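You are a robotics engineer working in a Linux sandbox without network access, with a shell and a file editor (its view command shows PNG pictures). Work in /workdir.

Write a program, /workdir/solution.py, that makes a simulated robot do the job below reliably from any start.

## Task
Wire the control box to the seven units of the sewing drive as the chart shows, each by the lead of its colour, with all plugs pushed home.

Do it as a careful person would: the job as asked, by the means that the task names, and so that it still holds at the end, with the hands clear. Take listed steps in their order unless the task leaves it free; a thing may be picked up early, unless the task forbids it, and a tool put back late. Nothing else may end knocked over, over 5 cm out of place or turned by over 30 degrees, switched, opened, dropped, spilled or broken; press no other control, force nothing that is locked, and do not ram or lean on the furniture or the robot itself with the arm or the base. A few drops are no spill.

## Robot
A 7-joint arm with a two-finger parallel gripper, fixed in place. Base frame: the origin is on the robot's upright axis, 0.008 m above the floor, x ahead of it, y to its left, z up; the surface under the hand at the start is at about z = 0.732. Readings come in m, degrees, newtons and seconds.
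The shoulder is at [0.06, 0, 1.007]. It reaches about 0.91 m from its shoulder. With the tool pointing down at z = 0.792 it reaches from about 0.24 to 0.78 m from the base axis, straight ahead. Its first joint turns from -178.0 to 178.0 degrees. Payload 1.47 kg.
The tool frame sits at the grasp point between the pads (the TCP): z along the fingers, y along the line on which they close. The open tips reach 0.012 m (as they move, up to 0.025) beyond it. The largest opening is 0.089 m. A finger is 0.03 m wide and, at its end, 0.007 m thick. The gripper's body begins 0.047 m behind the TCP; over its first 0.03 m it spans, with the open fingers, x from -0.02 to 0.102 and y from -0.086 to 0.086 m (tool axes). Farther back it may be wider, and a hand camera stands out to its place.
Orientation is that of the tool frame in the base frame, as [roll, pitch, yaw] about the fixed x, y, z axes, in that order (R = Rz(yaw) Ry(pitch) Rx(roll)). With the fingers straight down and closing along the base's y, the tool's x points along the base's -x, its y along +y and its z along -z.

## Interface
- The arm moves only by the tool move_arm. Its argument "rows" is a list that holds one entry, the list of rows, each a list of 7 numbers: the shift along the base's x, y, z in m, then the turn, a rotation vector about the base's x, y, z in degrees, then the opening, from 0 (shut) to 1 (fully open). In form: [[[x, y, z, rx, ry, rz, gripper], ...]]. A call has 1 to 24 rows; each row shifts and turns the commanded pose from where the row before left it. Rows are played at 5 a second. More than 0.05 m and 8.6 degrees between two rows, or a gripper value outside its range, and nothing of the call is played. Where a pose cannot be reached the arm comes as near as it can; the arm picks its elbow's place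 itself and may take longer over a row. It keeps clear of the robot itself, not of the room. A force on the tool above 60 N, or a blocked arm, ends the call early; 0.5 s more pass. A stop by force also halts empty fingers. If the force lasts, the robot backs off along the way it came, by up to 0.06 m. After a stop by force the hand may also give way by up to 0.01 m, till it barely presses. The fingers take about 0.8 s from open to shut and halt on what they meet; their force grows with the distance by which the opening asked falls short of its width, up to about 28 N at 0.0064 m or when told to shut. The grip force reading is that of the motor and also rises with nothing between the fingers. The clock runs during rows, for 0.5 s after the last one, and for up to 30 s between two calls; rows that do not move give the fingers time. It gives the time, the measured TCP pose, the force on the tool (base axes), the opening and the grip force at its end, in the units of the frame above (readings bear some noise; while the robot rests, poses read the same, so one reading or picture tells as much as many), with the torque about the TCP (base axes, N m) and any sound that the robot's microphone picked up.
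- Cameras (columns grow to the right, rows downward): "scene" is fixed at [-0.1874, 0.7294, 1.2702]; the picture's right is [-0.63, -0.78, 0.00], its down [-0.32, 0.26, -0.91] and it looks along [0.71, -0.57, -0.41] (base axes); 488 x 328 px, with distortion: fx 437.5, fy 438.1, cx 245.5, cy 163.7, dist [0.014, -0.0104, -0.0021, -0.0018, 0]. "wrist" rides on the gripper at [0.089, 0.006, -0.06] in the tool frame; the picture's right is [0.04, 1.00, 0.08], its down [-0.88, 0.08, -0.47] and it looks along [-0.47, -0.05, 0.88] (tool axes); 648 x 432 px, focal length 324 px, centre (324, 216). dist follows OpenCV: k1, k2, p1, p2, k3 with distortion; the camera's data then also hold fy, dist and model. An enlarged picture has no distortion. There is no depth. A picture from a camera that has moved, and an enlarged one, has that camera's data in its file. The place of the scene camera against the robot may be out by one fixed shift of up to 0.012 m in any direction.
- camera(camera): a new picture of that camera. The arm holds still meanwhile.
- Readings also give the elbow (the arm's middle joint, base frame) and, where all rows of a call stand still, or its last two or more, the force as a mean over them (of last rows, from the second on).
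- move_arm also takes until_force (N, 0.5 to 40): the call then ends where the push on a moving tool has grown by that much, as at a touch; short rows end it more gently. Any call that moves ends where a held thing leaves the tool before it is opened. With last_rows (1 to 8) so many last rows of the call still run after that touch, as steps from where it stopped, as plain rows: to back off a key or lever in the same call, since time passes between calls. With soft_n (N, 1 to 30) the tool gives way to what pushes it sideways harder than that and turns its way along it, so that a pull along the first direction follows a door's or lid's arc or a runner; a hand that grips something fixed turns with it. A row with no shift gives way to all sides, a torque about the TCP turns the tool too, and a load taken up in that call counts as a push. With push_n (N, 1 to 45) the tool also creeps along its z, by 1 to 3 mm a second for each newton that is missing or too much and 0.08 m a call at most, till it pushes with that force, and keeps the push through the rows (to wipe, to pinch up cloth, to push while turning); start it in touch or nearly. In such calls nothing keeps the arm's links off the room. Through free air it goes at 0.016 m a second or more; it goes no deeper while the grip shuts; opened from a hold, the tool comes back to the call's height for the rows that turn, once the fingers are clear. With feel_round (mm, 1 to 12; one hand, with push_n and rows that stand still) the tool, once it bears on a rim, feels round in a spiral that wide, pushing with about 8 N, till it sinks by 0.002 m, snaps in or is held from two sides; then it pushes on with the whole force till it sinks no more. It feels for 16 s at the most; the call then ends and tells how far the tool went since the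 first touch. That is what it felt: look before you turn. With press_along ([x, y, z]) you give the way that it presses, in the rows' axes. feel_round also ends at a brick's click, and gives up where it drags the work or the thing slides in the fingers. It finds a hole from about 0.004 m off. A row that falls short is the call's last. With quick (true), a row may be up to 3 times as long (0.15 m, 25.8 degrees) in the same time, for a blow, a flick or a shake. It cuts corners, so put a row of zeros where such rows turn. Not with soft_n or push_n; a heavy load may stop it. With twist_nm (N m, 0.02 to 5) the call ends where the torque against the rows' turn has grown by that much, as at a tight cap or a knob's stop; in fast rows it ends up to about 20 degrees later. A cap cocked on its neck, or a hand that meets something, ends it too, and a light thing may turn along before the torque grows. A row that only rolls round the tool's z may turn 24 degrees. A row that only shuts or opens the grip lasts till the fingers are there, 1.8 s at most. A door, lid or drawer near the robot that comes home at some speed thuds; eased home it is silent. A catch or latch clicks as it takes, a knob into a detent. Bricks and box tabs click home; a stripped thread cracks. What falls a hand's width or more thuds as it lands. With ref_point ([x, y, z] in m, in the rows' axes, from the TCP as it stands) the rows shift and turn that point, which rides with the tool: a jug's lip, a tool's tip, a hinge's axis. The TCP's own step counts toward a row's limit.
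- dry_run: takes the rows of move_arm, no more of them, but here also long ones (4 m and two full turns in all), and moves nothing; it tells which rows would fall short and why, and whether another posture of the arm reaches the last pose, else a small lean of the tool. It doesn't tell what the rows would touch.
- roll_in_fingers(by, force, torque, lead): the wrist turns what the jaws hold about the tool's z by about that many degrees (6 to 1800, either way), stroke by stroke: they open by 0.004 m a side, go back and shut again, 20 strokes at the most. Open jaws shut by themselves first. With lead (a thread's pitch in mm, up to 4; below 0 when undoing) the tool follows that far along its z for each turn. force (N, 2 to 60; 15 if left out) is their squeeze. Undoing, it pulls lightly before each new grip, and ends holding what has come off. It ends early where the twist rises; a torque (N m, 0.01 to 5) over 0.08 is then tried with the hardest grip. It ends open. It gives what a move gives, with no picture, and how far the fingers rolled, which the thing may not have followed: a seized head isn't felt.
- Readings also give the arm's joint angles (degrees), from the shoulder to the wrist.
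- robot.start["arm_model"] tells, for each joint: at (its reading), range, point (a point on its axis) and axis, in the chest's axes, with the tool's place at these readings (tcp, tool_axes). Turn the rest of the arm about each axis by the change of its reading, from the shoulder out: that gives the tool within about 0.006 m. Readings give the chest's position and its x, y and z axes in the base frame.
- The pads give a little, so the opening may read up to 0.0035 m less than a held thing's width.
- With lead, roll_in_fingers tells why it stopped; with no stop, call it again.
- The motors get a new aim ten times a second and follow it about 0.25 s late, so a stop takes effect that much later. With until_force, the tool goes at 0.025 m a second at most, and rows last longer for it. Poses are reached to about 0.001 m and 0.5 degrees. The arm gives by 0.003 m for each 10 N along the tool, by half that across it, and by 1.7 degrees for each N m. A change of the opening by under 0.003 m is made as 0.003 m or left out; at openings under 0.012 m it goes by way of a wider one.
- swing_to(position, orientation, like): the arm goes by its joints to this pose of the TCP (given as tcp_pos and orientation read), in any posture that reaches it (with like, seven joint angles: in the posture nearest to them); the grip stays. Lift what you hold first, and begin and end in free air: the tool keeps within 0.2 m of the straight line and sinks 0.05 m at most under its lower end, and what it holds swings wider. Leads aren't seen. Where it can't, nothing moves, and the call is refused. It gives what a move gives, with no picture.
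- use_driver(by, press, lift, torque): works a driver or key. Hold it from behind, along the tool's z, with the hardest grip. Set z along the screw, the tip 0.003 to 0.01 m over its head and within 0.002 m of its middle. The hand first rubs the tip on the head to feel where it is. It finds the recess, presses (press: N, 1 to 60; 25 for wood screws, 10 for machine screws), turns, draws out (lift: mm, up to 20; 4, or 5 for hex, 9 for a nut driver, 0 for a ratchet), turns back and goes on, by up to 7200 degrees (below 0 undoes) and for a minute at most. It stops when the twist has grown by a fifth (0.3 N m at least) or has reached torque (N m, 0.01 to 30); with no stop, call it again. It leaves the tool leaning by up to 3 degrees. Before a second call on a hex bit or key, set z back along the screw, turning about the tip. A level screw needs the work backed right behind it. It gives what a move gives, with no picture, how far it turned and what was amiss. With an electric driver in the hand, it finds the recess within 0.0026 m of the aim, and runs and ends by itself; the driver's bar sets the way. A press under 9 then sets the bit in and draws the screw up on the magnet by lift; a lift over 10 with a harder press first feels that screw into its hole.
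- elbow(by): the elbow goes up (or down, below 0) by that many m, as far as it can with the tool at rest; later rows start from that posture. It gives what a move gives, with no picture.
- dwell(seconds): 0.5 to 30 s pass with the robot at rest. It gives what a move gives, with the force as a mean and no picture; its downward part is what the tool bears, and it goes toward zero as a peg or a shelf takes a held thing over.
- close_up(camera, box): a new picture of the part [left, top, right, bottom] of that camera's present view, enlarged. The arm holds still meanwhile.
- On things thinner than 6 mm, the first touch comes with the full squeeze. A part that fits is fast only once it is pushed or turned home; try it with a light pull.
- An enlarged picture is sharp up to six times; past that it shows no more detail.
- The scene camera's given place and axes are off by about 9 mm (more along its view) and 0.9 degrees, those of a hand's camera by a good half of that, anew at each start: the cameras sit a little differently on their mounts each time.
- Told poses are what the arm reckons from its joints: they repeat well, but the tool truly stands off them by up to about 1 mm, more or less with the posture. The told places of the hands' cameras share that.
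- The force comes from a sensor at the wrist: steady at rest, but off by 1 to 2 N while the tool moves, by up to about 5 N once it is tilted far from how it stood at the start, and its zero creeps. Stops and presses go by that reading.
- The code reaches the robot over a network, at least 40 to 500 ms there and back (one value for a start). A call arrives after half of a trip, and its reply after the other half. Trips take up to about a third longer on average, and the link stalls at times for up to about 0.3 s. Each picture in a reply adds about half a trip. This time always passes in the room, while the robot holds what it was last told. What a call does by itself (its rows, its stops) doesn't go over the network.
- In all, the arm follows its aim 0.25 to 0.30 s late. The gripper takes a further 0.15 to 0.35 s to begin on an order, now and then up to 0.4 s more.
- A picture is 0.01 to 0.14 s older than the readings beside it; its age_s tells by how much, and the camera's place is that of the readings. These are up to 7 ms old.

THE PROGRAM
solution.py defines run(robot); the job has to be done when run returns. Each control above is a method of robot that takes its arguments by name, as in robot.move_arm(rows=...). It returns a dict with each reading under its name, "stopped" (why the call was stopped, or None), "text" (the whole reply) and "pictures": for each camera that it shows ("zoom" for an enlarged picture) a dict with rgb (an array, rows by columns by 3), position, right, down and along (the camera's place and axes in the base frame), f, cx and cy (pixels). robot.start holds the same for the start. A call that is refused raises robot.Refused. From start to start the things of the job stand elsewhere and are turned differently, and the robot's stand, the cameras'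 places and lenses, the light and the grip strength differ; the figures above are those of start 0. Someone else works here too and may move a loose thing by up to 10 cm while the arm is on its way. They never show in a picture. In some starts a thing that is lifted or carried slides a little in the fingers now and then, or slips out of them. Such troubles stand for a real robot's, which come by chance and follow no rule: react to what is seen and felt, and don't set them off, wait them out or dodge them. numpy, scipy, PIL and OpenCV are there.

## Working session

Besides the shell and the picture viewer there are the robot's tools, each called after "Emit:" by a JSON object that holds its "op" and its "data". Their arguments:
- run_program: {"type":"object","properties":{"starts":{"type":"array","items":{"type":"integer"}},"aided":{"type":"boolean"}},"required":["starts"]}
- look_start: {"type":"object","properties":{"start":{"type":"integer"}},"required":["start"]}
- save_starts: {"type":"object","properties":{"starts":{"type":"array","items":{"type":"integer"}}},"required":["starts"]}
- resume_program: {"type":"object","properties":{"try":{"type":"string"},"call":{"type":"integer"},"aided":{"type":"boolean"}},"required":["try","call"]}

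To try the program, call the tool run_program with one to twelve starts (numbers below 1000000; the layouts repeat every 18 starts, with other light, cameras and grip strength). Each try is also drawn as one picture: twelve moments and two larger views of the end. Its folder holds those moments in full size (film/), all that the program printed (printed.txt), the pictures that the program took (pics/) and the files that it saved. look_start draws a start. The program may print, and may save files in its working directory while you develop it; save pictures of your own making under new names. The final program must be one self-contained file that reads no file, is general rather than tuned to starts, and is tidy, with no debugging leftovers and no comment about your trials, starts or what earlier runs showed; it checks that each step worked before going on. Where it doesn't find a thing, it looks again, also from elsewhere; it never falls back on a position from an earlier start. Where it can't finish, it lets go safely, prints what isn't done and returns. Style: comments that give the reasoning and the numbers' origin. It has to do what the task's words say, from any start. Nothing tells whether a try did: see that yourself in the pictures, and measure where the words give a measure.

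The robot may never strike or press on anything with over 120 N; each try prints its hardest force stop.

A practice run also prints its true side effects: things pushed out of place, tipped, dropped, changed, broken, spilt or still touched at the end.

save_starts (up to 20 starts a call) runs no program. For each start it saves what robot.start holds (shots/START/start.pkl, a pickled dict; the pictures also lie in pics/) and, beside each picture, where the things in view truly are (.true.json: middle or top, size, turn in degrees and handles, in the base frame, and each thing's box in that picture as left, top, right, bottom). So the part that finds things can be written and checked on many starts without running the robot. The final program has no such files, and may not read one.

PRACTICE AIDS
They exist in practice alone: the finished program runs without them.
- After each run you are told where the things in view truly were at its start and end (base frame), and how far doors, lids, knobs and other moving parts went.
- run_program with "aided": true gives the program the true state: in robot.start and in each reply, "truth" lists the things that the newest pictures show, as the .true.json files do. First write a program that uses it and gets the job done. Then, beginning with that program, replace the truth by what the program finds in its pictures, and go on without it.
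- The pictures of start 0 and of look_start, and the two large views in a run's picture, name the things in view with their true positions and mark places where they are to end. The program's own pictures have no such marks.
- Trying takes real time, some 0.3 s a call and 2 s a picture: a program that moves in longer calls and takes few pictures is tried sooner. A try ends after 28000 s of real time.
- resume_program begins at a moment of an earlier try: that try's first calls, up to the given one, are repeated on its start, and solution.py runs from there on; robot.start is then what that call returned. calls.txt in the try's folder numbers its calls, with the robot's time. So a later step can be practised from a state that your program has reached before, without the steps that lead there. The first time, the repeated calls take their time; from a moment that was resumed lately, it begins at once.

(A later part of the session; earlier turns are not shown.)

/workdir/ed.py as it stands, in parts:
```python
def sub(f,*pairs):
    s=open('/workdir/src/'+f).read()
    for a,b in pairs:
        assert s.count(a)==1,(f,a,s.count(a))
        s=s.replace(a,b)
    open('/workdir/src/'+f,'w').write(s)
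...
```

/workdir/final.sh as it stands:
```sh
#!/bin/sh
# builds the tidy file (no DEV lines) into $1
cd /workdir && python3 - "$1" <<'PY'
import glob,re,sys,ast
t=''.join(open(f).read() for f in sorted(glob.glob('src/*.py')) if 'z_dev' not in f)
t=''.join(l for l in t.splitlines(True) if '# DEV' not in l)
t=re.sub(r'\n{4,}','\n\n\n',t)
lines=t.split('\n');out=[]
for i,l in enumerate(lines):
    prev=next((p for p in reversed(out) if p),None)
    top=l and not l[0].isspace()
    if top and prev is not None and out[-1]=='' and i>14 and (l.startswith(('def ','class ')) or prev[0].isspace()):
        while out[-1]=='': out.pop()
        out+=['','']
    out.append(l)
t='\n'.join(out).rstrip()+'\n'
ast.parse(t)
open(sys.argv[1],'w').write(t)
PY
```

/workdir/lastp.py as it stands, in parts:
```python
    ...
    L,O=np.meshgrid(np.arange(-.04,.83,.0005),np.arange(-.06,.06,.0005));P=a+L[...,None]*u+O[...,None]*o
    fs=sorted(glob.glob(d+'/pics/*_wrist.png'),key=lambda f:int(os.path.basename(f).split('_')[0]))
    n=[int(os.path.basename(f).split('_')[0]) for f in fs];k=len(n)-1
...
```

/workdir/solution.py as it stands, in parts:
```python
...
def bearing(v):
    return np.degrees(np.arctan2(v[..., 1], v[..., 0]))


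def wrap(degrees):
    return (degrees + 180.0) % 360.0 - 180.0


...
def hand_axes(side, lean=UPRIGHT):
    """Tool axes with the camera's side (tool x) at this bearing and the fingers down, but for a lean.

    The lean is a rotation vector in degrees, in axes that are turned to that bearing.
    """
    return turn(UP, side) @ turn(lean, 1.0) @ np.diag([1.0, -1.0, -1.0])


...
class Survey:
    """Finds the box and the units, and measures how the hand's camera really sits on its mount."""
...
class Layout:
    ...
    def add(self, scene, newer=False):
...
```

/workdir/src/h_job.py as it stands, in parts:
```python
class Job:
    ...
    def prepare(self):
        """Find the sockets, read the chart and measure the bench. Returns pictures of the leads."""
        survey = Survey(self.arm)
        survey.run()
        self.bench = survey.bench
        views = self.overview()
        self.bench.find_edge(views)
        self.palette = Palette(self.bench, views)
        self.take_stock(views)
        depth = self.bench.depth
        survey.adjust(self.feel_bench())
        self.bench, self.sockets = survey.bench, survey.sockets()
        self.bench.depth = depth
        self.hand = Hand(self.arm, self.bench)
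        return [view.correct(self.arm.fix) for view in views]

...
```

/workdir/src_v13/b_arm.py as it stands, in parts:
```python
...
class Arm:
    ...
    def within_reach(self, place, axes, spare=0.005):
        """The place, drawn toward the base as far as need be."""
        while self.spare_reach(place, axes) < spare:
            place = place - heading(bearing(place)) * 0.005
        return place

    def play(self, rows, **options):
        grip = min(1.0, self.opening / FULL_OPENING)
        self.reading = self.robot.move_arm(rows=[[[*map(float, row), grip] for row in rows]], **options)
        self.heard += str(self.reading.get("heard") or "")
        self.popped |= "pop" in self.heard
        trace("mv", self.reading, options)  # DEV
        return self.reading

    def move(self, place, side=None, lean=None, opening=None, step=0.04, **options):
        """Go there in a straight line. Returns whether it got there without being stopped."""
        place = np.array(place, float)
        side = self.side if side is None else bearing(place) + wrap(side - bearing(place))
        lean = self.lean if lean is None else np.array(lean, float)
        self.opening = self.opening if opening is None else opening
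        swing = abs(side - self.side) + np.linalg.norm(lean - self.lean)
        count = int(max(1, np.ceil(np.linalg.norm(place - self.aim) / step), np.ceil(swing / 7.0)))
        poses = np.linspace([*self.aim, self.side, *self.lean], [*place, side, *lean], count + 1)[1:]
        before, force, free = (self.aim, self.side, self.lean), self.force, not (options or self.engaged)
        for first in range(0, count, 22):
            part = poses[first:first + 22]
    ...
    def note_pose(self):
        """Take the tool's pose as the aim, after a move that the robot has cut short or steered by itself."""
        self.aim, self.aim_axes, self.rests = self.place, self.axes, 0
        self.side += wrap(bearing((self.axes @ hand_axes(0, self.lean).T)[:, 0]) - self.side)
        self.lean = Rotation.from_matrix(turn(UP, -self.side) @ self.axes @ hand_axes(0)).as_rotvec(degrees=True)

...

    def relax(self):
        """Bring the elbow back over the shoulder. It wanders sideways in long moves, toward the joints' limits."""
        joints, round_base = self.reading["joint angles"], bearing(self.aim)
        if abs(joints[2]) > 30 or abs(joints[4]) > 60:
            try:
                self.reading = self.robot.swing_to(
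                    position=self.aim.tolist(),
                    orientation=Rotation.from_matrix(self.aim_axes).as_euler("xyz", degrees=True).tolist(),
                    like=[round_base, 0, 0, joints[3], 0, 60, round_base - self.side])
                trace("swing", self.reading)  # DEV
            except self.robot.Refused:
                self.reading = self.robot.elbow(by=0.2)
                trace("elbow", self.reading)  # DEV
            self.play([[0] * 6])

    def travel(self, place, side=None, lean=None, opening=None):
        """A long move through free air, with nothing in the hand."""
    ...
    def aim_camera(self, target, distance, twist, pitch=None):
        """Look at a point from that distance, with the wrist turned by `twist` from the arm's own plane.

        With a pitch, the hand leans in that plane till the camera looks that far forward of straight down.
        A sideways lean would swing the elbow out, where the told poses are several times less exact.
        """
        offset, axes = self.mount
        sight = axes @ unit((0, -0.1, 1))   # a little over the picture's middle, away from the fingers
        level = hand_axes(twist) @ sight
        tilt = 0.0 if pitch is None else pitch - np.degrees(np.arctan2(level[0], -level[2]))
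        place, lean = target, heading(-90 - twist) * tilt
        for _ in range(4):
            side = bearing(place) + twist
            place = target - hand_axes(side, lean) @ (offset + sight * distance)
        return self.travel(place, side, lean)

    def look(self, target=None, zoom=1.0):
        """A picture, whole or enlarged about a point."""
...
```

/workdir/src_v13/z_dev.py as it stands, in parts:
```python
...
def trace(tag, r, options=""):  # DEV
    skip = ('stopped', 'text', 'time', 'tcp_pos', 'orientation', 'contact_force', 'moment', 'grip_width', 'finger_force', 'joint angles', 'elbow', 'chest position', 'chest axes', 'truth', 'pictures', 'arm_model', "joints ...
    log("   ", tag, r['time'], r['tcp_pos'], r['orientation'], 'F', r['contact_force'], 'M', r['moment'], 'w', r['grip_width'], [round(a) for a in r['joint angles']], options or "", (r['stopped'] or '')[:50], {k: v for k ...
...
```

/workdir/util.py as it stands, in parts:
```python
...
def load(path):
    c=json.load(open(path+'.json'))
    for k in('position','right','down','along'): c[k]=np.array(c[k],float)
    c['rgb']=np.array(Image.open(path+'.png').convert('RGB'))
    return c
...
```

```bash
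cd /workdir; cat runs/0[345]*_start*/log.txt | grep "^box rows" | sort | uniq -c; cat runs/0[345]*_start*/log.txt | grep -c "^circle \[\]"; cat > /tmp/e.py <<'E'
from ed import *
sub('b_arm.py',
('''        place = np.array(place, float)
        side = self.side if side''','''        self.unlock_elbow()
        place = np.array(place, float)
        side = self.side if side'''),
('''    def relax(self):
        """Bring the elbow back over the shoulder. It wanders sideways in long moves, toward the joints' limits."""
        joints, round_base = self.reading["joint angles"], bearing(self.aim)
        if abs(joints[2]) > 30 or abs(joints[4]) > 60:
            try:
                self.reading = self.robot.swing_to(
                    position=self.aim.tolist(),
                    orientation=Rotation.from_matrix(self.aim_axes).as_euler("xyz", degrees=True).tolist(),
                    like=[round_base, 0, 0, joints[3], 0, 60, round_base - self.side])
                trace("swing", self.reading)  # DEV
            except self.robot.Refused:
                self.reading = self.robot.elbow(by=0.2)
                trace("elbow", self.reading)  # DEV
            self.play([[0] * 6])
''','''    def change_posture(self, like):
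        """Take the posture that is nearest to these joint angles, with the tool at its aim."""
        orientation = Rotation.from_matrix(self.aim_axes).as_euler("xyz", degrees=True)
        try:
            self.reading = self.robot.swing_to(position=self.aim.tolist(), orientation=orientation.tolist(), like=like)
            trace("swing", self.reading)  # DEV
        except self.robot.Refused:
            self.reading = self.robot.elbow(by=0.2)
            trace("elbow", self.reading)  # DEV
        self.play([[0] * 6])

    def relax(self):
        """Bring the elbow back over the shoulder. It wanders sideways in long moves, toward the joints' limits."""
        joints, round_base = self.reading["joint angles"], bearing(self.aim)
        if abs(joints[2]) > 30 or abs(joints[4]) > 60:
            self.change_posture([round_base, 0, 0, joints[3], 0, 60, round_base - self.side])

    def unlock_elbow(self):
        """The elbow is straight at 21 degrees. If it has bent on the wrong way from there, no row can draw the hand in."""
        joints = self.reading["joint angles"]
        if joints[3] < 12:
            self.note_pose()
            self.change_posture(np.add(joints, (0, -25, 0, 50, 0, -25, 0)).tolist())
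'''),
('''        return self.travel(place, side, lean)

    def look''','''        return self.travel(self.within_reach(place, hand_axes(side, lean), 0.01), side, lean)

    def look'''))
sub('h_job.py',
('''        survey = Survey(self.arm)
        survey.run()
''','''        survey = Survey(self.arm)
        try:
            survey.run()
        except Trouble:   # once more, beginning from where the hand is now
            self.arm.fix, survey = np.zeros(6), Survey(self.arm)
            survey.run()
'''))
E
python3 -c "import sys;sys.path.insert(0,'.');exec(open('/tmp/e.py').read())"; diff -r src src_v13 | head -5; ./build.sh; cat >> solution.py <<'E'

def run(robot):
    import pickle, glob
    st=pickle.load(open(sorted(glob.glob('/workdir/shots/*/start.pkl'))[0],'rb'))
    robot.start['pictures']=robot.camera(camera='wrist')['pictures'];robot.start['arm_model']=st['arm_model']
    job=Job(robot);arm=job.arm
    arm.side=bearing(arm.place)+wrap(arm.side-bearing(arm.place));arm.note_pose()
    Survey(arm).run()
E
```

```text
      3 box rows 2
    306 box rows 3
     20 box rows 4
      1 box rows 5
1
diff -r src/b_arm.py src_v13/b_arm.py
78d77
<         self.unlock_elbow()
145,155d143
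<     def change_posture(self, like):
```

Emit:
{"op": "resume_program", "data": {"try": "059_start175", "call": 23, "aided": true}}

```text
start 175: the program ran to its end; ended at 71 s after 31 calls; force stops 0; side effects: none; picture: runs/062_start175/film.png
truly, at the start (base frame, m): blue lead middle [0.212, 0.511, 0.749]; blue plug middle [0.092, 0.722, 0.752], turned -1.0 degrees; blue plug middle [0.403, 0.349, 0.752], turned -111.0 degrees; green lead middle [0.388, 0.491, 0.749]; green plug middle [0.251, 0.698, 0.752], turned 44.0 degrees; green plug middle [0.564, 0.356, 0.752], turned -80.0 degrees; yellow lead middle [0.213, 0.41, 0.75]; yellow plug middle [0.031, 0.584, 0.752], turned 38.0 degrees; yellow plug middle [0.334, 0.191, 0.752], turned -162.0 degrees; red lead middle [0.403, 0.4, 0.749]; red plug middle [0.262, 0.613, 0.752], turned 33.0 degrees; red plug middle [0.551, 0.198, 0.752], turned -125.0 degrees; white lead middle [0.307, 0.28, 0.749]; white plug middle [0.115, 0.441, 0.752], turned 70.0 degrees; white plug middle [0.472, 0.09, 0.752], turned -122.0 degrees; orange lead middle [0.282, 0.548, 0.75]
truly, at the end (base frame, m): blue lead middle [0.212, 0.511, 0.749]; blue plug middle [0.092, 0.722, 0.752], turned -1.0 degrees; blue plug middle [0.403, 0.349, 0.752], turned -111.0 degrees; green lead middle [0.388, 0.491, 0.749]; green plug middle [0.251, 0.698, 0.752], turned 44.0 degrees; green plug middle [0.564, 0.356, 0.752], turned -80.0 degrees; yellow lead middle [0.213, 0.41, 0.75]; yellow plug middle [0.334, 0.191, 0.752], turned -162.0 degrees; red lead middle [0.403, 0.4, 0.749]; red plug middle [0.262, 0.613, 0.752], turned 33.0 degrees; red plug middle [0.551, 0.198, 0.752], turned -125.0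 degrees; white lead middle [0.307, 0.28, 0.749]; white plug middle [0.115, 0.441, 0.752], turned 70.0 degrees; white plug middle [0.472, 0.09, 0.752], turned -122.0 degrees; orange lead middle [0.282, 0.548, 0.75]; orange plug middle [0.118, 0.744, 0.752], turned 39.0 degrees
```

```bash
cd /workdir; cp final_v13.py solution.py; sed -E 's/ F \[[^]]*\] M \[[^]]*\] w [0-9.]*//' runs/062_start175/log.txt | cut -c1-200
```

```text
    swing 31.9 [0.4761, 0.5047, 1.0158] [180.0, 3.1, -35.7] [58, 43, -19, 48, 16, 91, 80]   
    mv 32.7 [0.4762, 0.505, 1.0163] [-179.9, 3.1, -35.7] [58, 43, -19, 48, 16, 91, 80]   
    mv 36.4 [0.3348, 0.327, 1.0598] [-174.3, 15.4, -115.0] [69, -24, -16, 129, -11, 58, 174]   
truth [('b', [0.092, 0.722, 0.752], -1.0), ('b', [0.403, 0.349, 0.752], -111.0)]
    mv 38.1 [0.3473, 0.4062, 1.0235] [-172.4, 19.7, -109.5] [71, -11, -14, 126, -8, 44, 172]   
box rows 3
    mv 39.8 [0.3837, 0.4742, 0.9357] [-171.1, 22.6, -107.2] [70, 8, -14, 122, -1, 26, 166]   
box rows 5
    mv 41.6 [0.3804, 0.4452, 0.9873] [-168.7, 15.5, -93.9] [68, 2, -13, 118, -2, 41, 152]   
box rows 3
    mv 43.7 [0.4407, 0.491, 1.1294] [-169.6, 26.5, -109.4] [65, 7, -13, 93, 0, 52, 164]   
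    mv 46.3 [0.5225, 0.2781, 0.9936] [-174.7, 17.1, -134.5] [53, 0, -22, 118, -1, 44, 168]   
    mv 48.0 [0.5735, 0.2757, 0.9238] [-170.6, 24.7, -132.4] [49, 10, -21, 123, 6, 21, 159]   
    mv 53.1 [0.4832, 0.508, 1.0131] [179.9, -0.1, -23.7] [50, 45, 1, 44, -1, 91, 74]   
circle [0.0067]
    mv 56.3 [0.4383, 0.5327, 0.9136] [180.0, 0.0, 50.5] [46, 41, 14, 69, -10, 72, 9]   
circle [0.0104]
    mv 59.6 [0.3944, 0.5666, 1.0139] [-179.8, -0.2, 125.0] [48, 45, 26, 46, -18, 91, -59]   
circle [0.0097]
    mv 63.9 [0.3205, 0.4288, 1.0253] [172.5, 20.1, -148.2] [26, -12, 32, 126, 6, 44, -159]   
    swing 65.3 [0.3206, 0.4293, 1.0243] [172.3, 20.3, -148.1] [55, -10, 4, 126, -2, 43, -153]   
    mv 66.2 [0.3203, 0.4294, 1.0244] [172.2, 20.3, -148.1] [55, -10, 4, 126, -2, 43, -153]   
box rows 3
    mv 68.6 [0.1794, 0.6169, 0.9939] [171.3, 17.1, -133.6] [65, 17, 16, 98, -9, 47, -142]   
    mv 70.3 [0.1764, 0.6697, 0.9239] [165.9, 24.1, -136.5] [68, 27, 14, 100, -17, 27, -134]   
adjust [21, 0, 21, 0, 0, 7, 7, 7, 21, 0, 0] [4.1554, 0.6131, 1.6343, -2.9532, 1.421, 1.5805] 0.4786
adjust [21, 21, 21, 4, 0, 7, 7, 7, 21, 3, 0] [3.8734, 0.1827, 0.913, -5.4648, 2.1042, 4.35] 0.7084
adjust [23, 23, 23, 8, 4, 7, 7, 7, 23, 6, 3] [4.0977, 0.1427, 0.9789, -5.2627, 1.3187, 4.3115] 0.7498
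chart ['blue', 'green', 'yellow', 'red', 'white', 'orange', 'purple'] [0, 2, 1, 4, 5, 3, 6] [0.95, 0.94, 0.94, 0.96, 0.96, 0.99, 0.95]
```

```bash
cd /workdir; cp -r src src_v14; ./final.sh solution.py; cp solution.py final_v14.py; awk 'length>130' solution.py | wc -l
cat > hist.py <<'E'
import sys,glob,os,cv2,json,numpy as np
# hist.py RUN ax ay az bx by step : bench mosaics from the overview triples of a try without dumps
d='runs/'+sys.argv[1];ax,ay,az,bx,by=map(float,sys.argv[2:7]);pick=eval(sys.argv[7])
a=np.array([ax,ay,az-.04]);u=np.array([bx-ax,by-ay,0]);u/=np.linalg.norm(u);o=np.array([u[1],-u[0],0])
L,O=np.meshgrid(np.arange(-.1,.9,.0022),np.arange(-.03,.38,.0022));P=a+L[...,None]*u+O[...,None]*o
num=lambda f:int(os.path.basename(f).split('_')[0])
fs=[f for f in sorted(glob.glob(d+'/pics/*_wrist.png'),key=num) if json.load(open(f[:-3]+'json'))['along'][2]<-.99 and json.load(open(f[:-3]+'json'))['position'][2]>az+.22]
G=[[fs[0]]]
for f in fs[1:]:
    if num(f)-num(G[-1][-1])<10:G[-1].append(f)
    else:G.append([f])
G=[g[:3] for g in G if len(g)>=3];print(len(G));ims=[]
for k in pick:
    if k>=len(G):break
    best=np.full(L.shape,9.);out=np.zeros((*L.shape,3),np.uint8)
    for f in G[k]:
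        j=json.load(open(f[:-3]+'json'));A=np.stack([j[x] for x in('right','down','along')],1);c=np.array(j['position'])
        q=(P-c)@A;px=(np.array([j['cx'],j['cy']])+j['f']*q[...,:2]/q[...,2:]-.5).astype(np.float32)
        im=cv2.remap(cv2.GaussianBlur(cv2.imread(f),(0,0),.7),px[...,0],px[...,1],cv2.INTER_LINEAR)
        cost=np.linalg.norm(q[...,:2]/q[...,2:],axis=-1);m=cost<best;out[m]=im[m];best[m]=cost[m]
    cv2.putText(out,f'{k}:{num(G[k][0])}',(5,15),0,.5,(0,0,255),1);ims.append(out)
while len(ims)%4:ims.append(ims[0]*0)
cv2.imwrite('v/m.png',np.vstack([np.hstack(ims[i:i+4]) for i in range(0,len(ims),4)]))
E
python3 hist.py 059_start144 .563 .469 .776 .594 -.246 "range(0,48,2)"
```

```text
0
41
```

View /workdir/v/m.png

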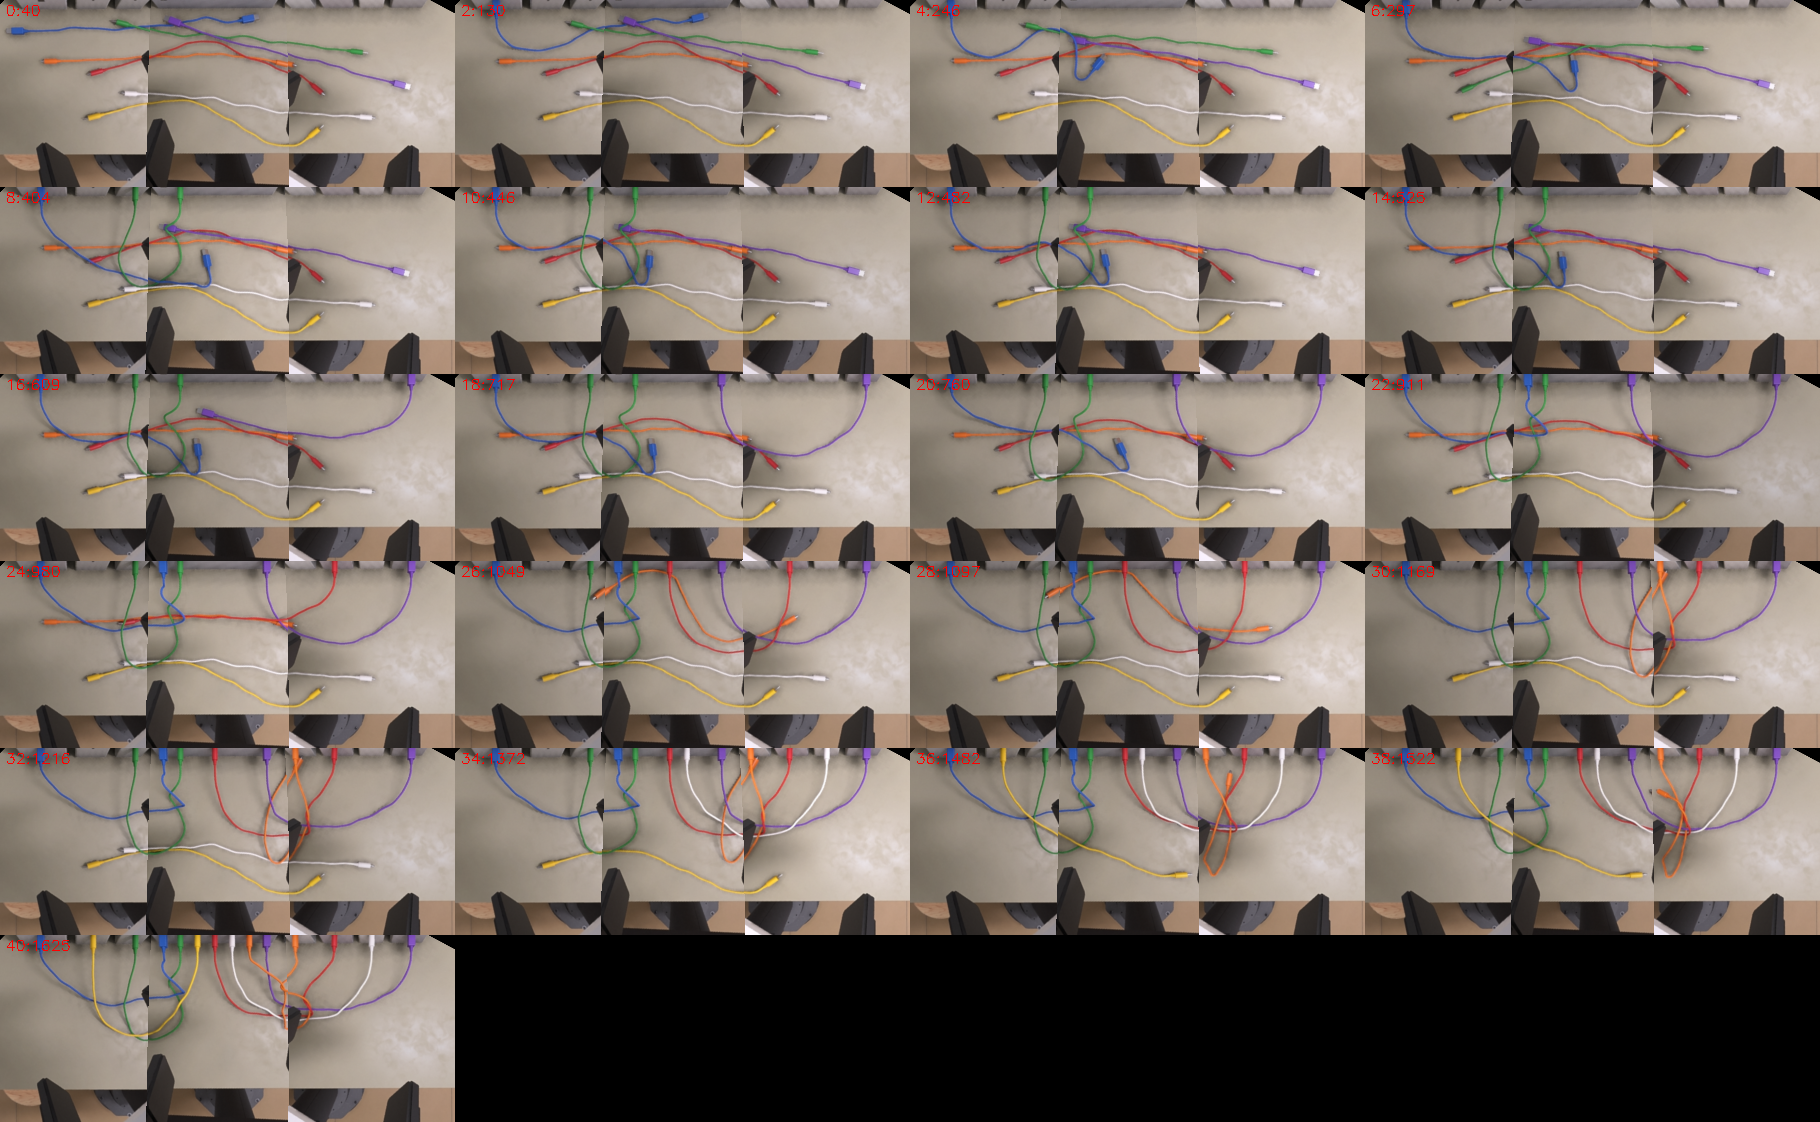

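Emit:
{"op": "run_program", "data": {"starts": [193,211,210,190,240,146,147,148,152,158,162,181]}}

```text
start 193: the program ran to its end; ended at 2231 s after 1303 calls; force stops 0; side effects: none; picture: runs/063_start193/film.png
truly, at the start (base frame, m): blue lead middle [0.213, 0.512, 0.749]; blue plug middle [0.091, 0.723, 0.752], turned 1.0 degrees; blue plug middle [0.402, 0.347, 0.752], turned -112.0 degrees; green lead middle [0.387, 0.492, 0.749]; green plug middle [0.25, 0.699, 0.752], turned 43.0 degrees; green plug middle [0.564, 0.356, 0.752], turned -80.0 degrees; yellow lead middle [0.213, 0.409, 0.75]; yellow plug middle [0.031, 0.583, 0.752], turned 38.0 degrees; yellow plug middle [0.336, 0.19, 0.752], turned -162.0 degrees; red lead middle [0.403, 0.4, 0.749]; red plug middle [0.262, 0.612, 0.752], turned 33.0 degrees; red plug middle [0.551, 0.198, 0.752], turned -125.0 degrees; white lead middle [0.308, 0.28, 0.749]; white plug middle [0.115, 0.441, 0.752], turned 68.0 degrees; white plug middle [0.473, 0.088, 0.752], turned -127.0 degrees; orange lead middle [0.282, 0.548, 0.75]
truly, at the end (base frame, m): blue lead middle [0.17, 0.61, 0.764]; blue plug middle [0.153, 0.791, 0.789], turned -46.0 degrees; blue plug middle [0.346, 0.599, 0.789], turned -44.0 degrees; green lead middle [0.248, 0.528, 0.759]; green plug middle [0.288, 0.657, 0.789], turned -45.0 degrees; green plug middle [0.37, 0.575, 0.789], turned -44.0 degrees; yellow lead middle [0.221, 0.545, 0.768]; yellow plug middle [0.228, 0.717, 0.789], turned -45.0 degrees; yellow plug middle [0.394, 0.551, 0.789], turned -45.0 degrees; red lead middle [0.421, 0.409, 0.764]; red plug middle [0.417, 0.525, 0.789], turned -46.0 degrees; red plug middle [0.605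, 0.338, 0.789], turned -45.0 degrees; white lead middle [0.467, 0.319, 0.77]; white plug middle [0.442, 0.501, 0.789], turned -45.0 degrees; white plug middle [0.658, 0.285, 0.789], turned -45.0 degrees; orange lead middle [0.454, 0.33, 0.766]

start 211: the program ran to its end; ended at 1634 s after 1028 calls; force stops 0; side effects: none; picture: runs/063_start211/film.png
truly, at the start (base frame, m): blue lead middle [0.211, 0.512, 0.749]; blue plug middle [0.09, 0.724, 0.752], turned 2.0 degrees; blue plug middle [0.4, 0.35, 0.752], turned -107.0 degrees; green lead middle [0.387, 0.49, 0.749]; green plug middle [0.252, 0.7, 0.752], turned 42.0 degrees; green plug middle [0.565, 0.356, 0.752], turned -80.0 degrees; yellow lead middle [0.212, 0.411, 0.75]; yellow plug middle [0.03, 0.584, 0.752], turned 38.0 degrees; yellow plug middle [0.334, 0.192, 0.752], turned -162.0 degrees; red lead middle [0.403, 0.399, 0.749]; red plug middle [0.262, 0.612, 0.752], turned 34.0 degrees; red plug middle [0.551, 0.197, 0.752], turned -125.0 degrees; white lead middle [0.307, 0.28, 0.749]; white plug middle [0.114, 0.442, 0.752], turned 68.0 degrees; white plug middle [0.471, 0.089, 0.752], turned -125.0 degrees; orange lead middle [0.282, 0.547, 0.75]
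truly, at the end (base frame, m): blue lead middle [0.161, 0.617, 0.766]; blue plug middle [0.152, 0.791, 0.789], turned -46.0 degrees; blue plug middle [0.345, 0.599, 0.789], turned -45.0 degrees; green lead middle [0.278, 0.504, 0.765]; green plug middle [0.288, 0.657, 0.789], turned -45.0 degrees; green plug middle [0.37, 0.575, 0.789], turned -44.0 degrees; yellow lead middle [0.224, 0.545, 0.767]; yellow plug middle [0.228, 0.717, 0.789], turned -45.0 degrees; yellow plug middle [0.394, 0.551, 0.789], turned -45.0 degrees; red lead middle [0.44, 0.395, 0.775]; red plug middle [0.417, 0.525, 0.79], turned -45.0 degrees; red plug middle [0.604, 0.338, 0.789], turned -45.0 degrees; white lead middle [0.468, 0.318, 0.768]; white plug middle [0.441, 0.501, 0.79], turned -45.0 degrees; white plug middle [0.658, 0.285, 0.789], turned -45.0 degrees; orange lead middle [0.39, 0.406, 0.77]

start 210: the program ran to its end; ended at 1595 s after 938 calls; force stops 0; side effects: none; picture: runs/063_start210/film.png
truly, at the start (base frame, m): blue lead middle [0.198, 0.525, 0.74]; blue plug middle [0.022, 0.712, 0.743], turned 43.0 degrees; blue plug middle [0.371, 0.335, 0.743], turned -137.0 degrees; green lead middle [0.35, 0.559, 0.74]; green plug middle [0.185, 0.736, 0.743], turned 32.0 degrees; green plug middle [0.489, 0.362, 0.743], turned 168.0 degrees; yellow lead middle [0.187, 0.429, 0.74]; yellow plug middle [-0.012, 0.579, 0.743], turned 58.0 degrees; yellow plug middle [0.36, 0.253, 0.743], turned -102.0 degrees; red lead middle [0.282, 0.466, 0.74]; red plug middle [0.088, 0.589, 0.743], turned 93.0 degrees; red plug middle [0.454, 0.287, 0.743], turned -124.0 degrees; white lead middle [0.239, 0.299, 0.74]; white plug middle [0.077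, 0.492, 0.743], turned 27.0 degrees; white plug middle [0.399, 0.104, 0.743], turned -155.0 degrees; orange lead middle [0.292, 0.498, 0.74]
truly, at the end (base frame, m): blue lead middle [0.196, 0.617, 0.756]; blue plug middle [0.19, 0.802, 0.779], turned -48.0 degrees; blue plug middle [0.369, 0.594, 0.779], turned -49.0 degrees; green lead middle [0.311, 0.565, 0.758]; green plug middle [0.314, 0.659, 0.779], turned -50.0 degrees; green plug middle [0.391, 0.569, 0.779], turned -49.0 degrees; yellow lead middle [0.236, 0.559, 0.756]; yellow plug middle [0.259, 0.723, 0.779], turned -50.0 degrees; yellow plug middle [0.413, 0.543, 0.779], turned -50.0 degrees; red lead middle [0.433, 0.339, 0.759]; red plug middle [0.433, 0.517, 0.779], turned 129.0 degrees; red plug middle [0.605, 0.315, 0.779], turned -48.0 degrees; white lead middle [0.472, 0.302, 0.758]; white plug middle [0.455, 0.492, 0.779], turned -49.0 degrees; white plug middle [0.654, 0.259, 0.779], turned -50.0 degrees; orange lead middle [0.402, 0.374, 0.754]

start 190: the program ran to its end; ended at 1682 s after 990 calls; force stops 0; side effects: none; picture: runs/063_start190/film.png
truly, at the start (base frame, m): blue lead middle [0.324, 0.508, 0.747]; blue plug middle [0.125, 0.644, 0.747], turned 39.0 degrees; blue plug middle [0.493, 0.372, 0.747], turned -176.0 degrees; green lead middle [0.536, 0.362, 0.745]; green plug middle [0.384, 0.571, 0.747], turned 33.0 degrees; green plug middle [0.696, 0.159, 0.747], turned -141.0 degrees; yellow lead middle [0.274, 0.364, 0.744]; yellow plug middle [0.071, 0.522, 0.747], turned 45.0 degrees; yellow plug middle [0.432, 0.181, 0.747], turned 178.0 degrees; red lead middle [0.447, 0.363, 0.745]; red plug middle [0.302, 0.574, 0.747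], turned 37.0 degrees; red plug middle [0.595, 0.155, 0.747], turned -145.0 degrees; white lead middle [0.345, 0.246, 0.744]; white plug middle [0.146, 0.383, 0.747], turned 43.0 degrees; white plug middle [0.501, 0.068, 0.747], turned -145.0 degrees; orange lead middle [0.473, 0.417, 0.745]
truly, at the end (base frame, m): blue lead middle [0.292, 0.567, 0.774]; blue plug middle [0.248, 0.724, 0.786], turned -47.0 degrees; blue plug middle [0.427, 0.525, 0.786], turned 133.0 degrees; green lead middle [0.367, 0.427, 0.765]; green plug middle [0.375, 0.584, 0.786], turned 132.0 degrees; green plug middle [0.452, 0.499, 0.786], turned 133.0 degrees; yellow lead middle [0.31, 0.47, 0.763]; yellow plug middle [0.318, 0.647, 0.786], turned -47.0 degrees; yellow plug middle [0.475, 0.473, 0.786], turned -48.0 degrees; red lead middle [0.5, 0.267, 0.759]; red plug middle [0.497, 0.445, 0.786], turned -48.0 degrees; red plug middle [0.675, 0.248, 0.785], turned -48.0 degrees; white lead middle [0.552, 0.225, 0.767]; white plug middle [0.521, 0.418, 0.786], turned -48.0 degrees; white plug middle [0.725, 0.192, 0.786], turned -48.0 degrees; orange lead middle [0.473, 0.295, 0.763]

start 240: the program ran to its end; ended at 1758 s after 991 calls; force stops 0; side effects: none; picture: runs/063_start240/film.png
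truly, at the start (base frame, m): blue lead middle [0.405, 0.38, 0.743]; blue plug middle [0.299, 0.61, 0.746], turned 25.0 degrees; blue plug middle [0.579, 0.211, 0.746], turned -105.0 degrees; green lead middle [0.487, 0.4, 0.743]; green plug middle [0.621, 0.202, 0.746], turned -175.0 degrees; yellow lead middle [0.29, 0.378, 0.745]; yellow plug middle [0.434, 0.165, 0.747], turned -152.0 degrees; red lead middle [0.398, 0.306, 0.744]; red plug middle [0.244, 0.488, 0.746], turned -3.0 degrees; red plug middle [0.612, 0.175, 0.746], turned -110.0 degrees; white lead middle [0.451, 0.19, 0.745]; white plug middle [0.238, 0.324, 0.746], turned 53.0 degrees; white plug middle [0.67, 0.09, 0.746], turned -89.0 degrees; orange lead middle [0.378, 0.408, 0.746]; orange plug middle [0.539, 0.231, 0.747], turned -109.0 degrees; purple lead middle [0.475, 0.174, 0.744]
truly, at the end (base frame, m): blue lead middle [0.336, 0.507, 0.758]; blue plug middle [0.306, 0.7, 0.783], turned -50.0 degrees; blue plug middle [0.478, 0.487, 0.783], turned -50.0 degrees; green lead middle [0.37, 0.413, 0.758]; green plug middle [0.425, 0.553, 0.782], turned -51.0 degrees; green plug middle [0.5, 0.461, 0.782], turned -51.0 degrees; yellow lead middle [0.368, 0.444, 0.762]; yellow plug middle [0.372, 0.619, 0.783], turned 130.0 degrees; yellow plug middle [0.521, 0.435, 0.783], turned -51.0 degrees; red lead middle [0.541, 0.222, 0.76]; red plug middle [0.54, 0.407, 0.782], turned -51.0 degrees; red plug middle [0.707, 0.201, 0.782], turned -50.0 degrees; white lead middle [0.576, 0.195, 0.759]; white plug middle [0.561, 0.382, 0.782], turned -51.0 degrees; white plug middle [0.754, 0.143, 0.782], turned -51.0 degrees; orange lead middle [0.52, 0.234, 0.759]

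start 146: the program ran to its end; ended at 1676 s after 1034 calls; force stops 0; side effects: none; picture: runs/063_start146/film.png
truly, at the start (base frame, m): blue lead middle [0.51, 0.142, 0.751]; blue plug middle [0.478, 0.388, 0.754], turned 28.0 degrees; blue plug middle [0.51, -0.109, 0.754], turned 169.0 degrees; green lead middle [0.6, -0.077, 0.753]; green plug middle [0.658, 0.168, 0.754], turned -31.0 degrees; green plug middle [0.548, -0.323, 0.754], turned 152.0 degrees; yellow lead middle [0.426, 0.058, 0.751]; yellow plug middle [0.455, 0.313, 0.754], turned -10.0 degrees; yellow plug middle [0.362, -0.188, 0.754], turned 154.0 degrees; red lead middle [0.501, -0.114, 0.751]; red plug middle [0.474, 0.121, 0.754], turned 28.0 degrees; red plug middle [0.464, -0.349, 0.754], turned -151.0 degrees; white lead middle [0.38, 0.006, 0.751]; white plug middle [0.43, 0.253, 0.754], turned -5.0 degrees; white plug middle [0.342, -0.242, 0.754], turned -175.0 degrees; orange lead middle [0.58, -0.003, 0.751]
truly, at the end (base frame, m): blue lead middle [0.557, 0.26, 0.768]; blue plug middle [0.686, 0.384, 0.791], turned -94.0 degrees; blue plug middle [0.662, 0.113, 0.791], turned -95.0 degrees; green lead middle [0.552, 0.093, 0.767]; green plug middle [0.669, 0.195, 0.791], turned -95.0 degrees; green plug middle [0.659, 0.079, 0.791], turned -95.0 degrees; yellow lead middle [0.543, 0.176, 0.768]; yellow plug middle [0.677, 0.279, 0.791], turned -95.0 degrees; yellow plug middle [0.656, 0.045, 0.791], turned -95.0 degrees; red lead middle [0.534, -0.106, 0.766]; red plug middle [0.651, 0.011, 0.791], turned -104.0 degrees; red plug middle [0.627, -0.253, 0.791], turned -95.0 degrees; white lead middle [0.527, -0.163, 0.771]; white plug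 middle [0.648, -0.024, 0.791], turned -95.0 degrees; white plug middle [0.62, -0.328, 0.791], turned -96.0 degrees; orange lead middle [0.523, -0.093, 0.766]

start 147: the program ran to its end; ended at 1961 s after 1149 calls; force stops 0; side effects: drive red lead a on the floor; drive red lead b on the floor; picture: runs/063_start147/film.png
truly, at the start (base frame, m): blue lead middle [0.424, 0.167, 0.742]; blue plug middle [0.415, 0.417, 0.745], turned -22.0 degrees; blue plug middle [0.412, -0.084, 0.745], turned 166.0 degrees; green lead middle [0.589, 0.022, 0.742]; green plug middle [0.595, 0.28, 0.745], turned -2.0 degrees; green plug middle [0.581, -0.236, 0.745], turned 178.0 degrees; yellow lead middle [0.387, 0.231, 0.742]; yellow plug middle [0.388, 0.481, 0.745], turned -25.0 degrees; yellow plug middle [0.375, -0.022, 0.745], turned 173.0 degrees; red lead middle [0.556, 0.138, 0.742]; red plug middle [0.565, 0.391, 0.745], turned -12.0 degrees; red plug middle [0.577, -0.116, 0.745], turned 179.0 degrees; white lead middle [0.348, 0.105, 0.742]; white plug middle [0.347, 0.355, 0.745], turned 19.0 degrees; white plug middle [0.336, -0.148, 0.745], turned -172.0 degrees; orange lead middle [0.524, 0.319, 0.742]
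truly, at the end (base frame, m): blue lead middle [0.491, 0.397, 0.758]; blue plug middle [0.612, 0.533, 0.782], turned -91.0 degrees; blue plug middle [0.609, 0.262, 0.782], turned -91.0 degrees; green lead middle [0.509, 0.229, 0.759]; green plug middle [0.61, 0.343, 0.782], turned -90.0 degrees; green plug middle [0.609, 0.227, 0.782], turned -90.0 degrees; yellow lead middle [0.485, 0.31, 0.76]; yellow plug middle [0.611, 0.428, 0.782], turned -91.0 degrees; yellow plug middle [0.609, 0.193, 0.782], turned -90.0 degrees; red plug middle [0.109, 0.407, 0.005], turned 81.0 degrees; white lead middle [0.493, -0.03, 0.762]; white plug middle [0.606, 0.123, 0.783], turned -91.0 degrees; white plug middle [0.603, -0.182, 0.782], turned -91.0 degrees; orange lead middle [0.483, 0.042, 0.756]; orange plug middle [0.605, 0.089, 0.782], turned -91.0 degrees; orange plug middle [0.604, -0.027, 0.782], turned -90.0 degrees
Not done: the red lead is not in port 4.
Not done: the red lead is not in the unit for port 4.

start 148: the program ran to its end; ended at 1277 s after 832 calls; force stops 0; side effects: none; picture: runs/063_start148/film.png
truly, at the start (base frame, m): blue lead middle [0.315, 0.45, 0.743]; blue plug middle [0.125, 0.61, 0.746], turned 71.0 degrees; blue plug middle [0.445, 0.236, 0.746], turned -157.0 degrees; green lead middle [0.428, 0.407, 0.743]; green plug middle [0.265, 0.608, 0.746], turned 39.0 degrees; green plug middle [0.588, 0.203, 0.746], turned -142.0 degrees; yellow lead middle [0.208, 0.32, 0.745]; yellow plug middle [0.039, 0.489, 0.746], turned 78.0 degrees; yellow plug middle [0.346, 0.117, 0.746], turned -115.0 degrees; red lead middle [0.327, 0.398, 0.744]; red plug middle [0.117, 0.541, 0.746], turned 58.0 degrees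; red plug middle [0.493, 0.212, 0.746], turned -154.0 degrees; white lead middle [0.281, 0.159, 0.742]; white plug middle [0.13, 0.345, 0.746], turned 66.0 degrees; white plug middle [0.437, -0.016, 0.746], turned -111.0 degrees; orange lead middle [0.379, 0.329, 0.745]
truly, at the end (base frame, m): blue lead middle [0.227, 0.523, 0.759]; blue plug middle [0.24, 0.698, 0.784], turned -52.0 degrees; blue plug middle [0.406, 0.486, 0.784], turned -52.0 degrees; green lead middle [0.365, 0.449, 0.759]; green plug middle [0.357, 0.549, 0.784], turned -52.0 degrees; green plug middle [0.428, 0.458, 0.784], turned -52.0 degrees; yellow lead middle [0.274, 0.454, 0.761]; yellow plug middle [0.305, 0.616, 0.784], turned -52.0 degrees; yellow plug middle [0.45, 0.431, 0.784], turned -52.0 degrees; red lead middle [0.457, 0.229, 0.759]; red plug middle [0.47, 0.402, 0.784], turned -53.0 degrees; red plug middle [0.633, 0.193, 0.784], turned -51.0 degrees; white lead middle [0.5, 0.184, 0.763]; white plug middle [0.492, 0.374, 0.784], turned -52.0 degrees; white plug middle [0.68, 0.134, 0.784], turned -52.0 degrees; orange lead middle [0.431, 0.26, 0.76]

start 152: the program ran to its end; ended at 1705 s after 846 calls; force stops 0; side effects: none; picture: runs/063_start152/film.png
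truly, at the start (base frame, m): blue lead middle [0.242, 0.479, 0.747]; blue plug middle [0.103, 0.661, 0.748], turned 77.0 degrees; blue plug middle [0.351, 0.268, 0.748], turned -149.0 degrees; green lead middle [0.313, 0.515, 0.746]; green plug middle [0.151, 0.692, 0.748], turned 84.0 degrees; green plug middle [0.476, 0.334, 0.748], turned -113.0 degrees; yellow lead middle [0.149, 0.365, 0.746]; yellow plug middle [-0.041, 0.538, 0.748], turned 45.0 degrees; yellow plug middle [0.331, 0.184, 0.748], turned -132.0 degrees; red lead middle [0.435, 0.421, 0.745]; red plug middle [0.259, 0.606, 0.748], turned 43.0 degrees; red plug middle [0.607, 0.232, 0.748], turned -137.0 degrees; white lead middle [0.242, 0.275, 0.745]; white plug middle [0.057, 0.427, 0.748], turned 25.0 degrees; white plug middle [0.423, 0.116, 0.748], turned -152.0 degrees; orange lead middle [0.297, 0.454, 0.745]
truly, at the end (base frame, m): blue lead middle [0.141, 0.584, 0.761]; blue plug middle [0.103, 0.764, 0.784], turned -40.0 degrees; blue plug middle [0.311, 0.586, 0.784], turned -41.0 degrees; green lead middle [0.231, 0.515, 0.761]; green plug middle [0.248, 0.641, 0.784], turned -41.0 degrees; green plug middle [0.337, 0.564, 0.785], turned -39.0 degrees; yellow lead middle [0.19, 0.526, 0.763]; yellow plug middle [0.183, 0.696, 0.784], turned -41.0 degrees; yellow plug middle [0.362, 0.542, 0.785], turned -41.0 degrees; red lead middle [0.405, 0.428, 0.775]; red plug middle [0.386, 0.519, 0.784], turned -41.0 degrees; red plug middle [0.587, 0.346, 0.784], turned -41.0 degrees; white lead middle [0.458, 0.313, 0.763]; white plug middle [0.412, 0.497, 0.784], turned -41.0 degrees; white plug middle [0.645, 0.297, 0.784], turned -41.0 degrees; orange lead middle [0.441, 0.33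, 0.759]

start 158: the program ran to its end; ended at 1630 s after 1018 calls; force stops 0; side effects: none; picture: runs/063_start158/film.png
truly, at the start (base frame, m): blue lead middle [0.268, 0.339, 0.741]; blue plug middle [0.044, 0.461, 0.745], turned 56.0 degrees; blue plug middle [0.465, 0.182, 0.745], turned -139.0 degrees; green lead middle [0.512, 0.345, 0.741]; green plug middle [0.316, 0.505, 0.745], turned 64.0 degrees; green plug middle [0.683, 0.155, 0.745], turned -146.0 degrees; yellow lead middle [0.207, 0.3, 0.742]; yellow plug middle [0.005, 0.461, 0.744], turned 54.0 degrees; yellow plug middle [0.411, 0.143, 0.744], turned -123.0 degrees; red lead middle [0.543, 0.265, 0.742]; red plug middle [0.35, 0.422, 0.745], turned 65.0 degrees; red plug middle [0.707, 0.079, 0.744], turned -160.0 degrees; white lead middle [0.231, 0.201, 0.741]; white plug middle [0.071, 0.382, 0.745], turned 3.0 degrees; white plug middle [0.419, 0.032, 0.745], turned -135.0 degrees; orange lead middle [0.325, 0.433, 0.741]
truly, at the end (base frame, m): blue lead middle [0.207, 0.477, 0.759]; blue plug middle [0.194, 0.655, 0.782], turned -44.0 degrees; blue plug middle [0.389, 0.467, 0.782], turned -44.0 degrees; green lead middle [0.345, 0.37, 0.761]; green plug middle [0.331, 0.523, 0.782], turned -43.0 degrees; green plug middle [0.415, 0.443, 0.782], turned -43.0 degrees; yellow lead middle [0.27, 0.409, 0.76]; yellow plug middle [0.27, 0.582, 0.782], turned -44.0 degrees; yellow plug middle [0.44, 0.419, 0.782], turned -44.0 degrees; red lead middle [0.478, 0.225, 0.755]; red plug middle [0.463, 0.394, 0.782], turned -43.0 degrees; red plug middle [0.654, 0.21, 0.782], turned -44.0 degrees; white lead middle [0.524, 0.18, 0.761]; white plug middle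 [0.488, 0.37, 0.782], turned -44.0 degrees; white plug middle [0.708, 0.158, 0.782], turned -44.0 degrees; orange lead middle [0.475, 0.222, 0.758]

start 162: the program ran to its end; ended at 1696 s after 1140 calls; force stops 0; side effects: none; picture: runs/063_start162/film.png
truly, at the start (base frame, m): blue lead middle [0.545, 0.271, 0.735]; blue plug middle [0.523, 0.527, 0.738], turned 3.0 degrees; blue plug middle [0.57, 0.018, 0.738], turned -167.0 degrees; green lead middle [0.526, 0.038, 0.735]; green plug middle [0.55, 0.294, 0.738], turned -12.0 degrees; green plug middle [0.506, -0.219, 0.738], turned 175.0 degrees; yellow lead middle [0.336, 0.112, 0.735]; yellow plug middle [0.335, 0.358, 0.738], turned 19.0 degrees; yellow plug middle [0.324, -0.12, 0.738], turned -133.0 degrees; red lead middle [0.478, 0.101, 0.737]; red plug middle [0.439, 0.344, 0.738], turned 17.0 degrees; red plug middle [0.414, -0.133, 0.738], turned 140.0 degrees; white lead middle [0.372, 0.015, 0.735]; white plug middle [0.393, 0.27, 0.738], turned -4.0 degrees; white plug middle [0.359, -0.241, 0.738], turned 177.0 degrees; orange lead middle [0.476, 0.194, 0.735]
truly, at the end (base frame, m): blue lead middle [0.514, 0.281, 0.752]; blue plug middle [0.564, 0.468, 0.776], turned -87.0 degrees; blue plug middle [0.576, 0.198, 0.776], turned -88.0 degrees; green lead middle [0.485, 0.201, 0.749]; green plug middle [0.573, 0.278, 0.776], turned -88.0 degrees; green plug middle [0.578, 0.163, 0.776], turned -88.0 degrees; yellow lead middle [0.45, 0.249, 0.752]; yellow plug middle [0.569, 0.363, 0.776], turned -88.0 degrees; yellow plug middle [0.579, 0.129, 0.776], turned -88.0 degrees; red lead middle [0.467, -0.047, 0.753]; red plug middle [0.579, 0.094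, 0.776], turned -87.0 degrees; red plug middle [0.59, -0.171, 0.776], turned -88.0 degrees; white lead middle [0.476, -0.099, 0.757]; white plug middle [0.58, 0.059, 0.776], turned -87.0 degrees; white plug middle [0.594, -0.246, 0.776], turned -88.0 degrees; orange lead middle [0.457, -0.038, 0.75]

start 181: the program ran to its end; ended at 1552 s after 1023 calls; force stops 0; side effects: none; picture: runs/063_start181/film.png
truly, at the start (base frame, m): blue lead middle [0.412, 0.345, 0.742]; blue plug middle [0.485, 0.586, 0.744], turned -34.0 degrees; blue plug middle [0.427, 0.102, 0.744], turned -153.0 degrees; green lead middle [0.553, 0.265, 0.741]; green plug middle [0.585, 0.512, 0.744], turned 12.0 degrees; green plug middle [0.517, 0.018, 0.744], turned -172.0 degrees; yellow lead middle [0.352, 0.34, 0.742]; yellow plug middle [0.332, 0.586, 0.744], turned 35.0 degrees; yellow plug middle [0.308, 0.088, 0.745], turned 162.0 degrees; red lead middle [0.518, 0.176, 0.742]; red plug middle [0.579, 0.404, 0.744], turned -36.0 degrees; red plug middle [0.531, -0.065, 0.744], turned 154.0 degrees; white lead middle [0.33, 0.233, 0.741]; white plug middle [0.328, 0.488, 0.744], turned 0.0 degrees; white plug middle [0.329, -0.022, 0.744], turned -180.0 degrees; orange lead middle [0.426, 0.26, 0.743]
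truly, at the end (base frame, m): blue lead middle [0.499, 0.507, 0.76]; blue plug middle [0.631, 0.632, 0.781], turned -97.0 degrees; blue plug middle [0.601, 0.36, 0.781], turned -97.0 degrees; green lead middle [0.482, 0.366, 0.755]; green plug middle [0.611, 0.443, 0.781], turned -96.0 degrees; green plug middle [0.598, 0.326, 0.781], turned -96.0 degrees; yellow lead middle [0.493, 0.439, 0.759]; yellow plug middle [0.621, 0.528, 0.781], turned -97.0 degrees; yellow plug middle [0.594, 0.293, 0.781], turned -96.0 degrees; red lead middle [0.469, 0.161, 0.755]; red plug middle [0.588, 0.26, 0.781], turned -97.0 degrees; red plug middle [0.558, -0.003, 0.78], turned -99.0 degrees; white lead middle [0.46, 0.092, 0.761]; white plug middle [0.585, 0.226, 0.781], turned -96.0 degrees; white plug middle [0.55, -0.078, 0.781], turned -97.0 degrees; orange lead middle [0.46, 0.183, 0.757]
```

```bash
cd /workdir; python3 hist.py 063_start147 .612 .533 .782 .603 -.182 "range(0,16)"
```

```text
34
```

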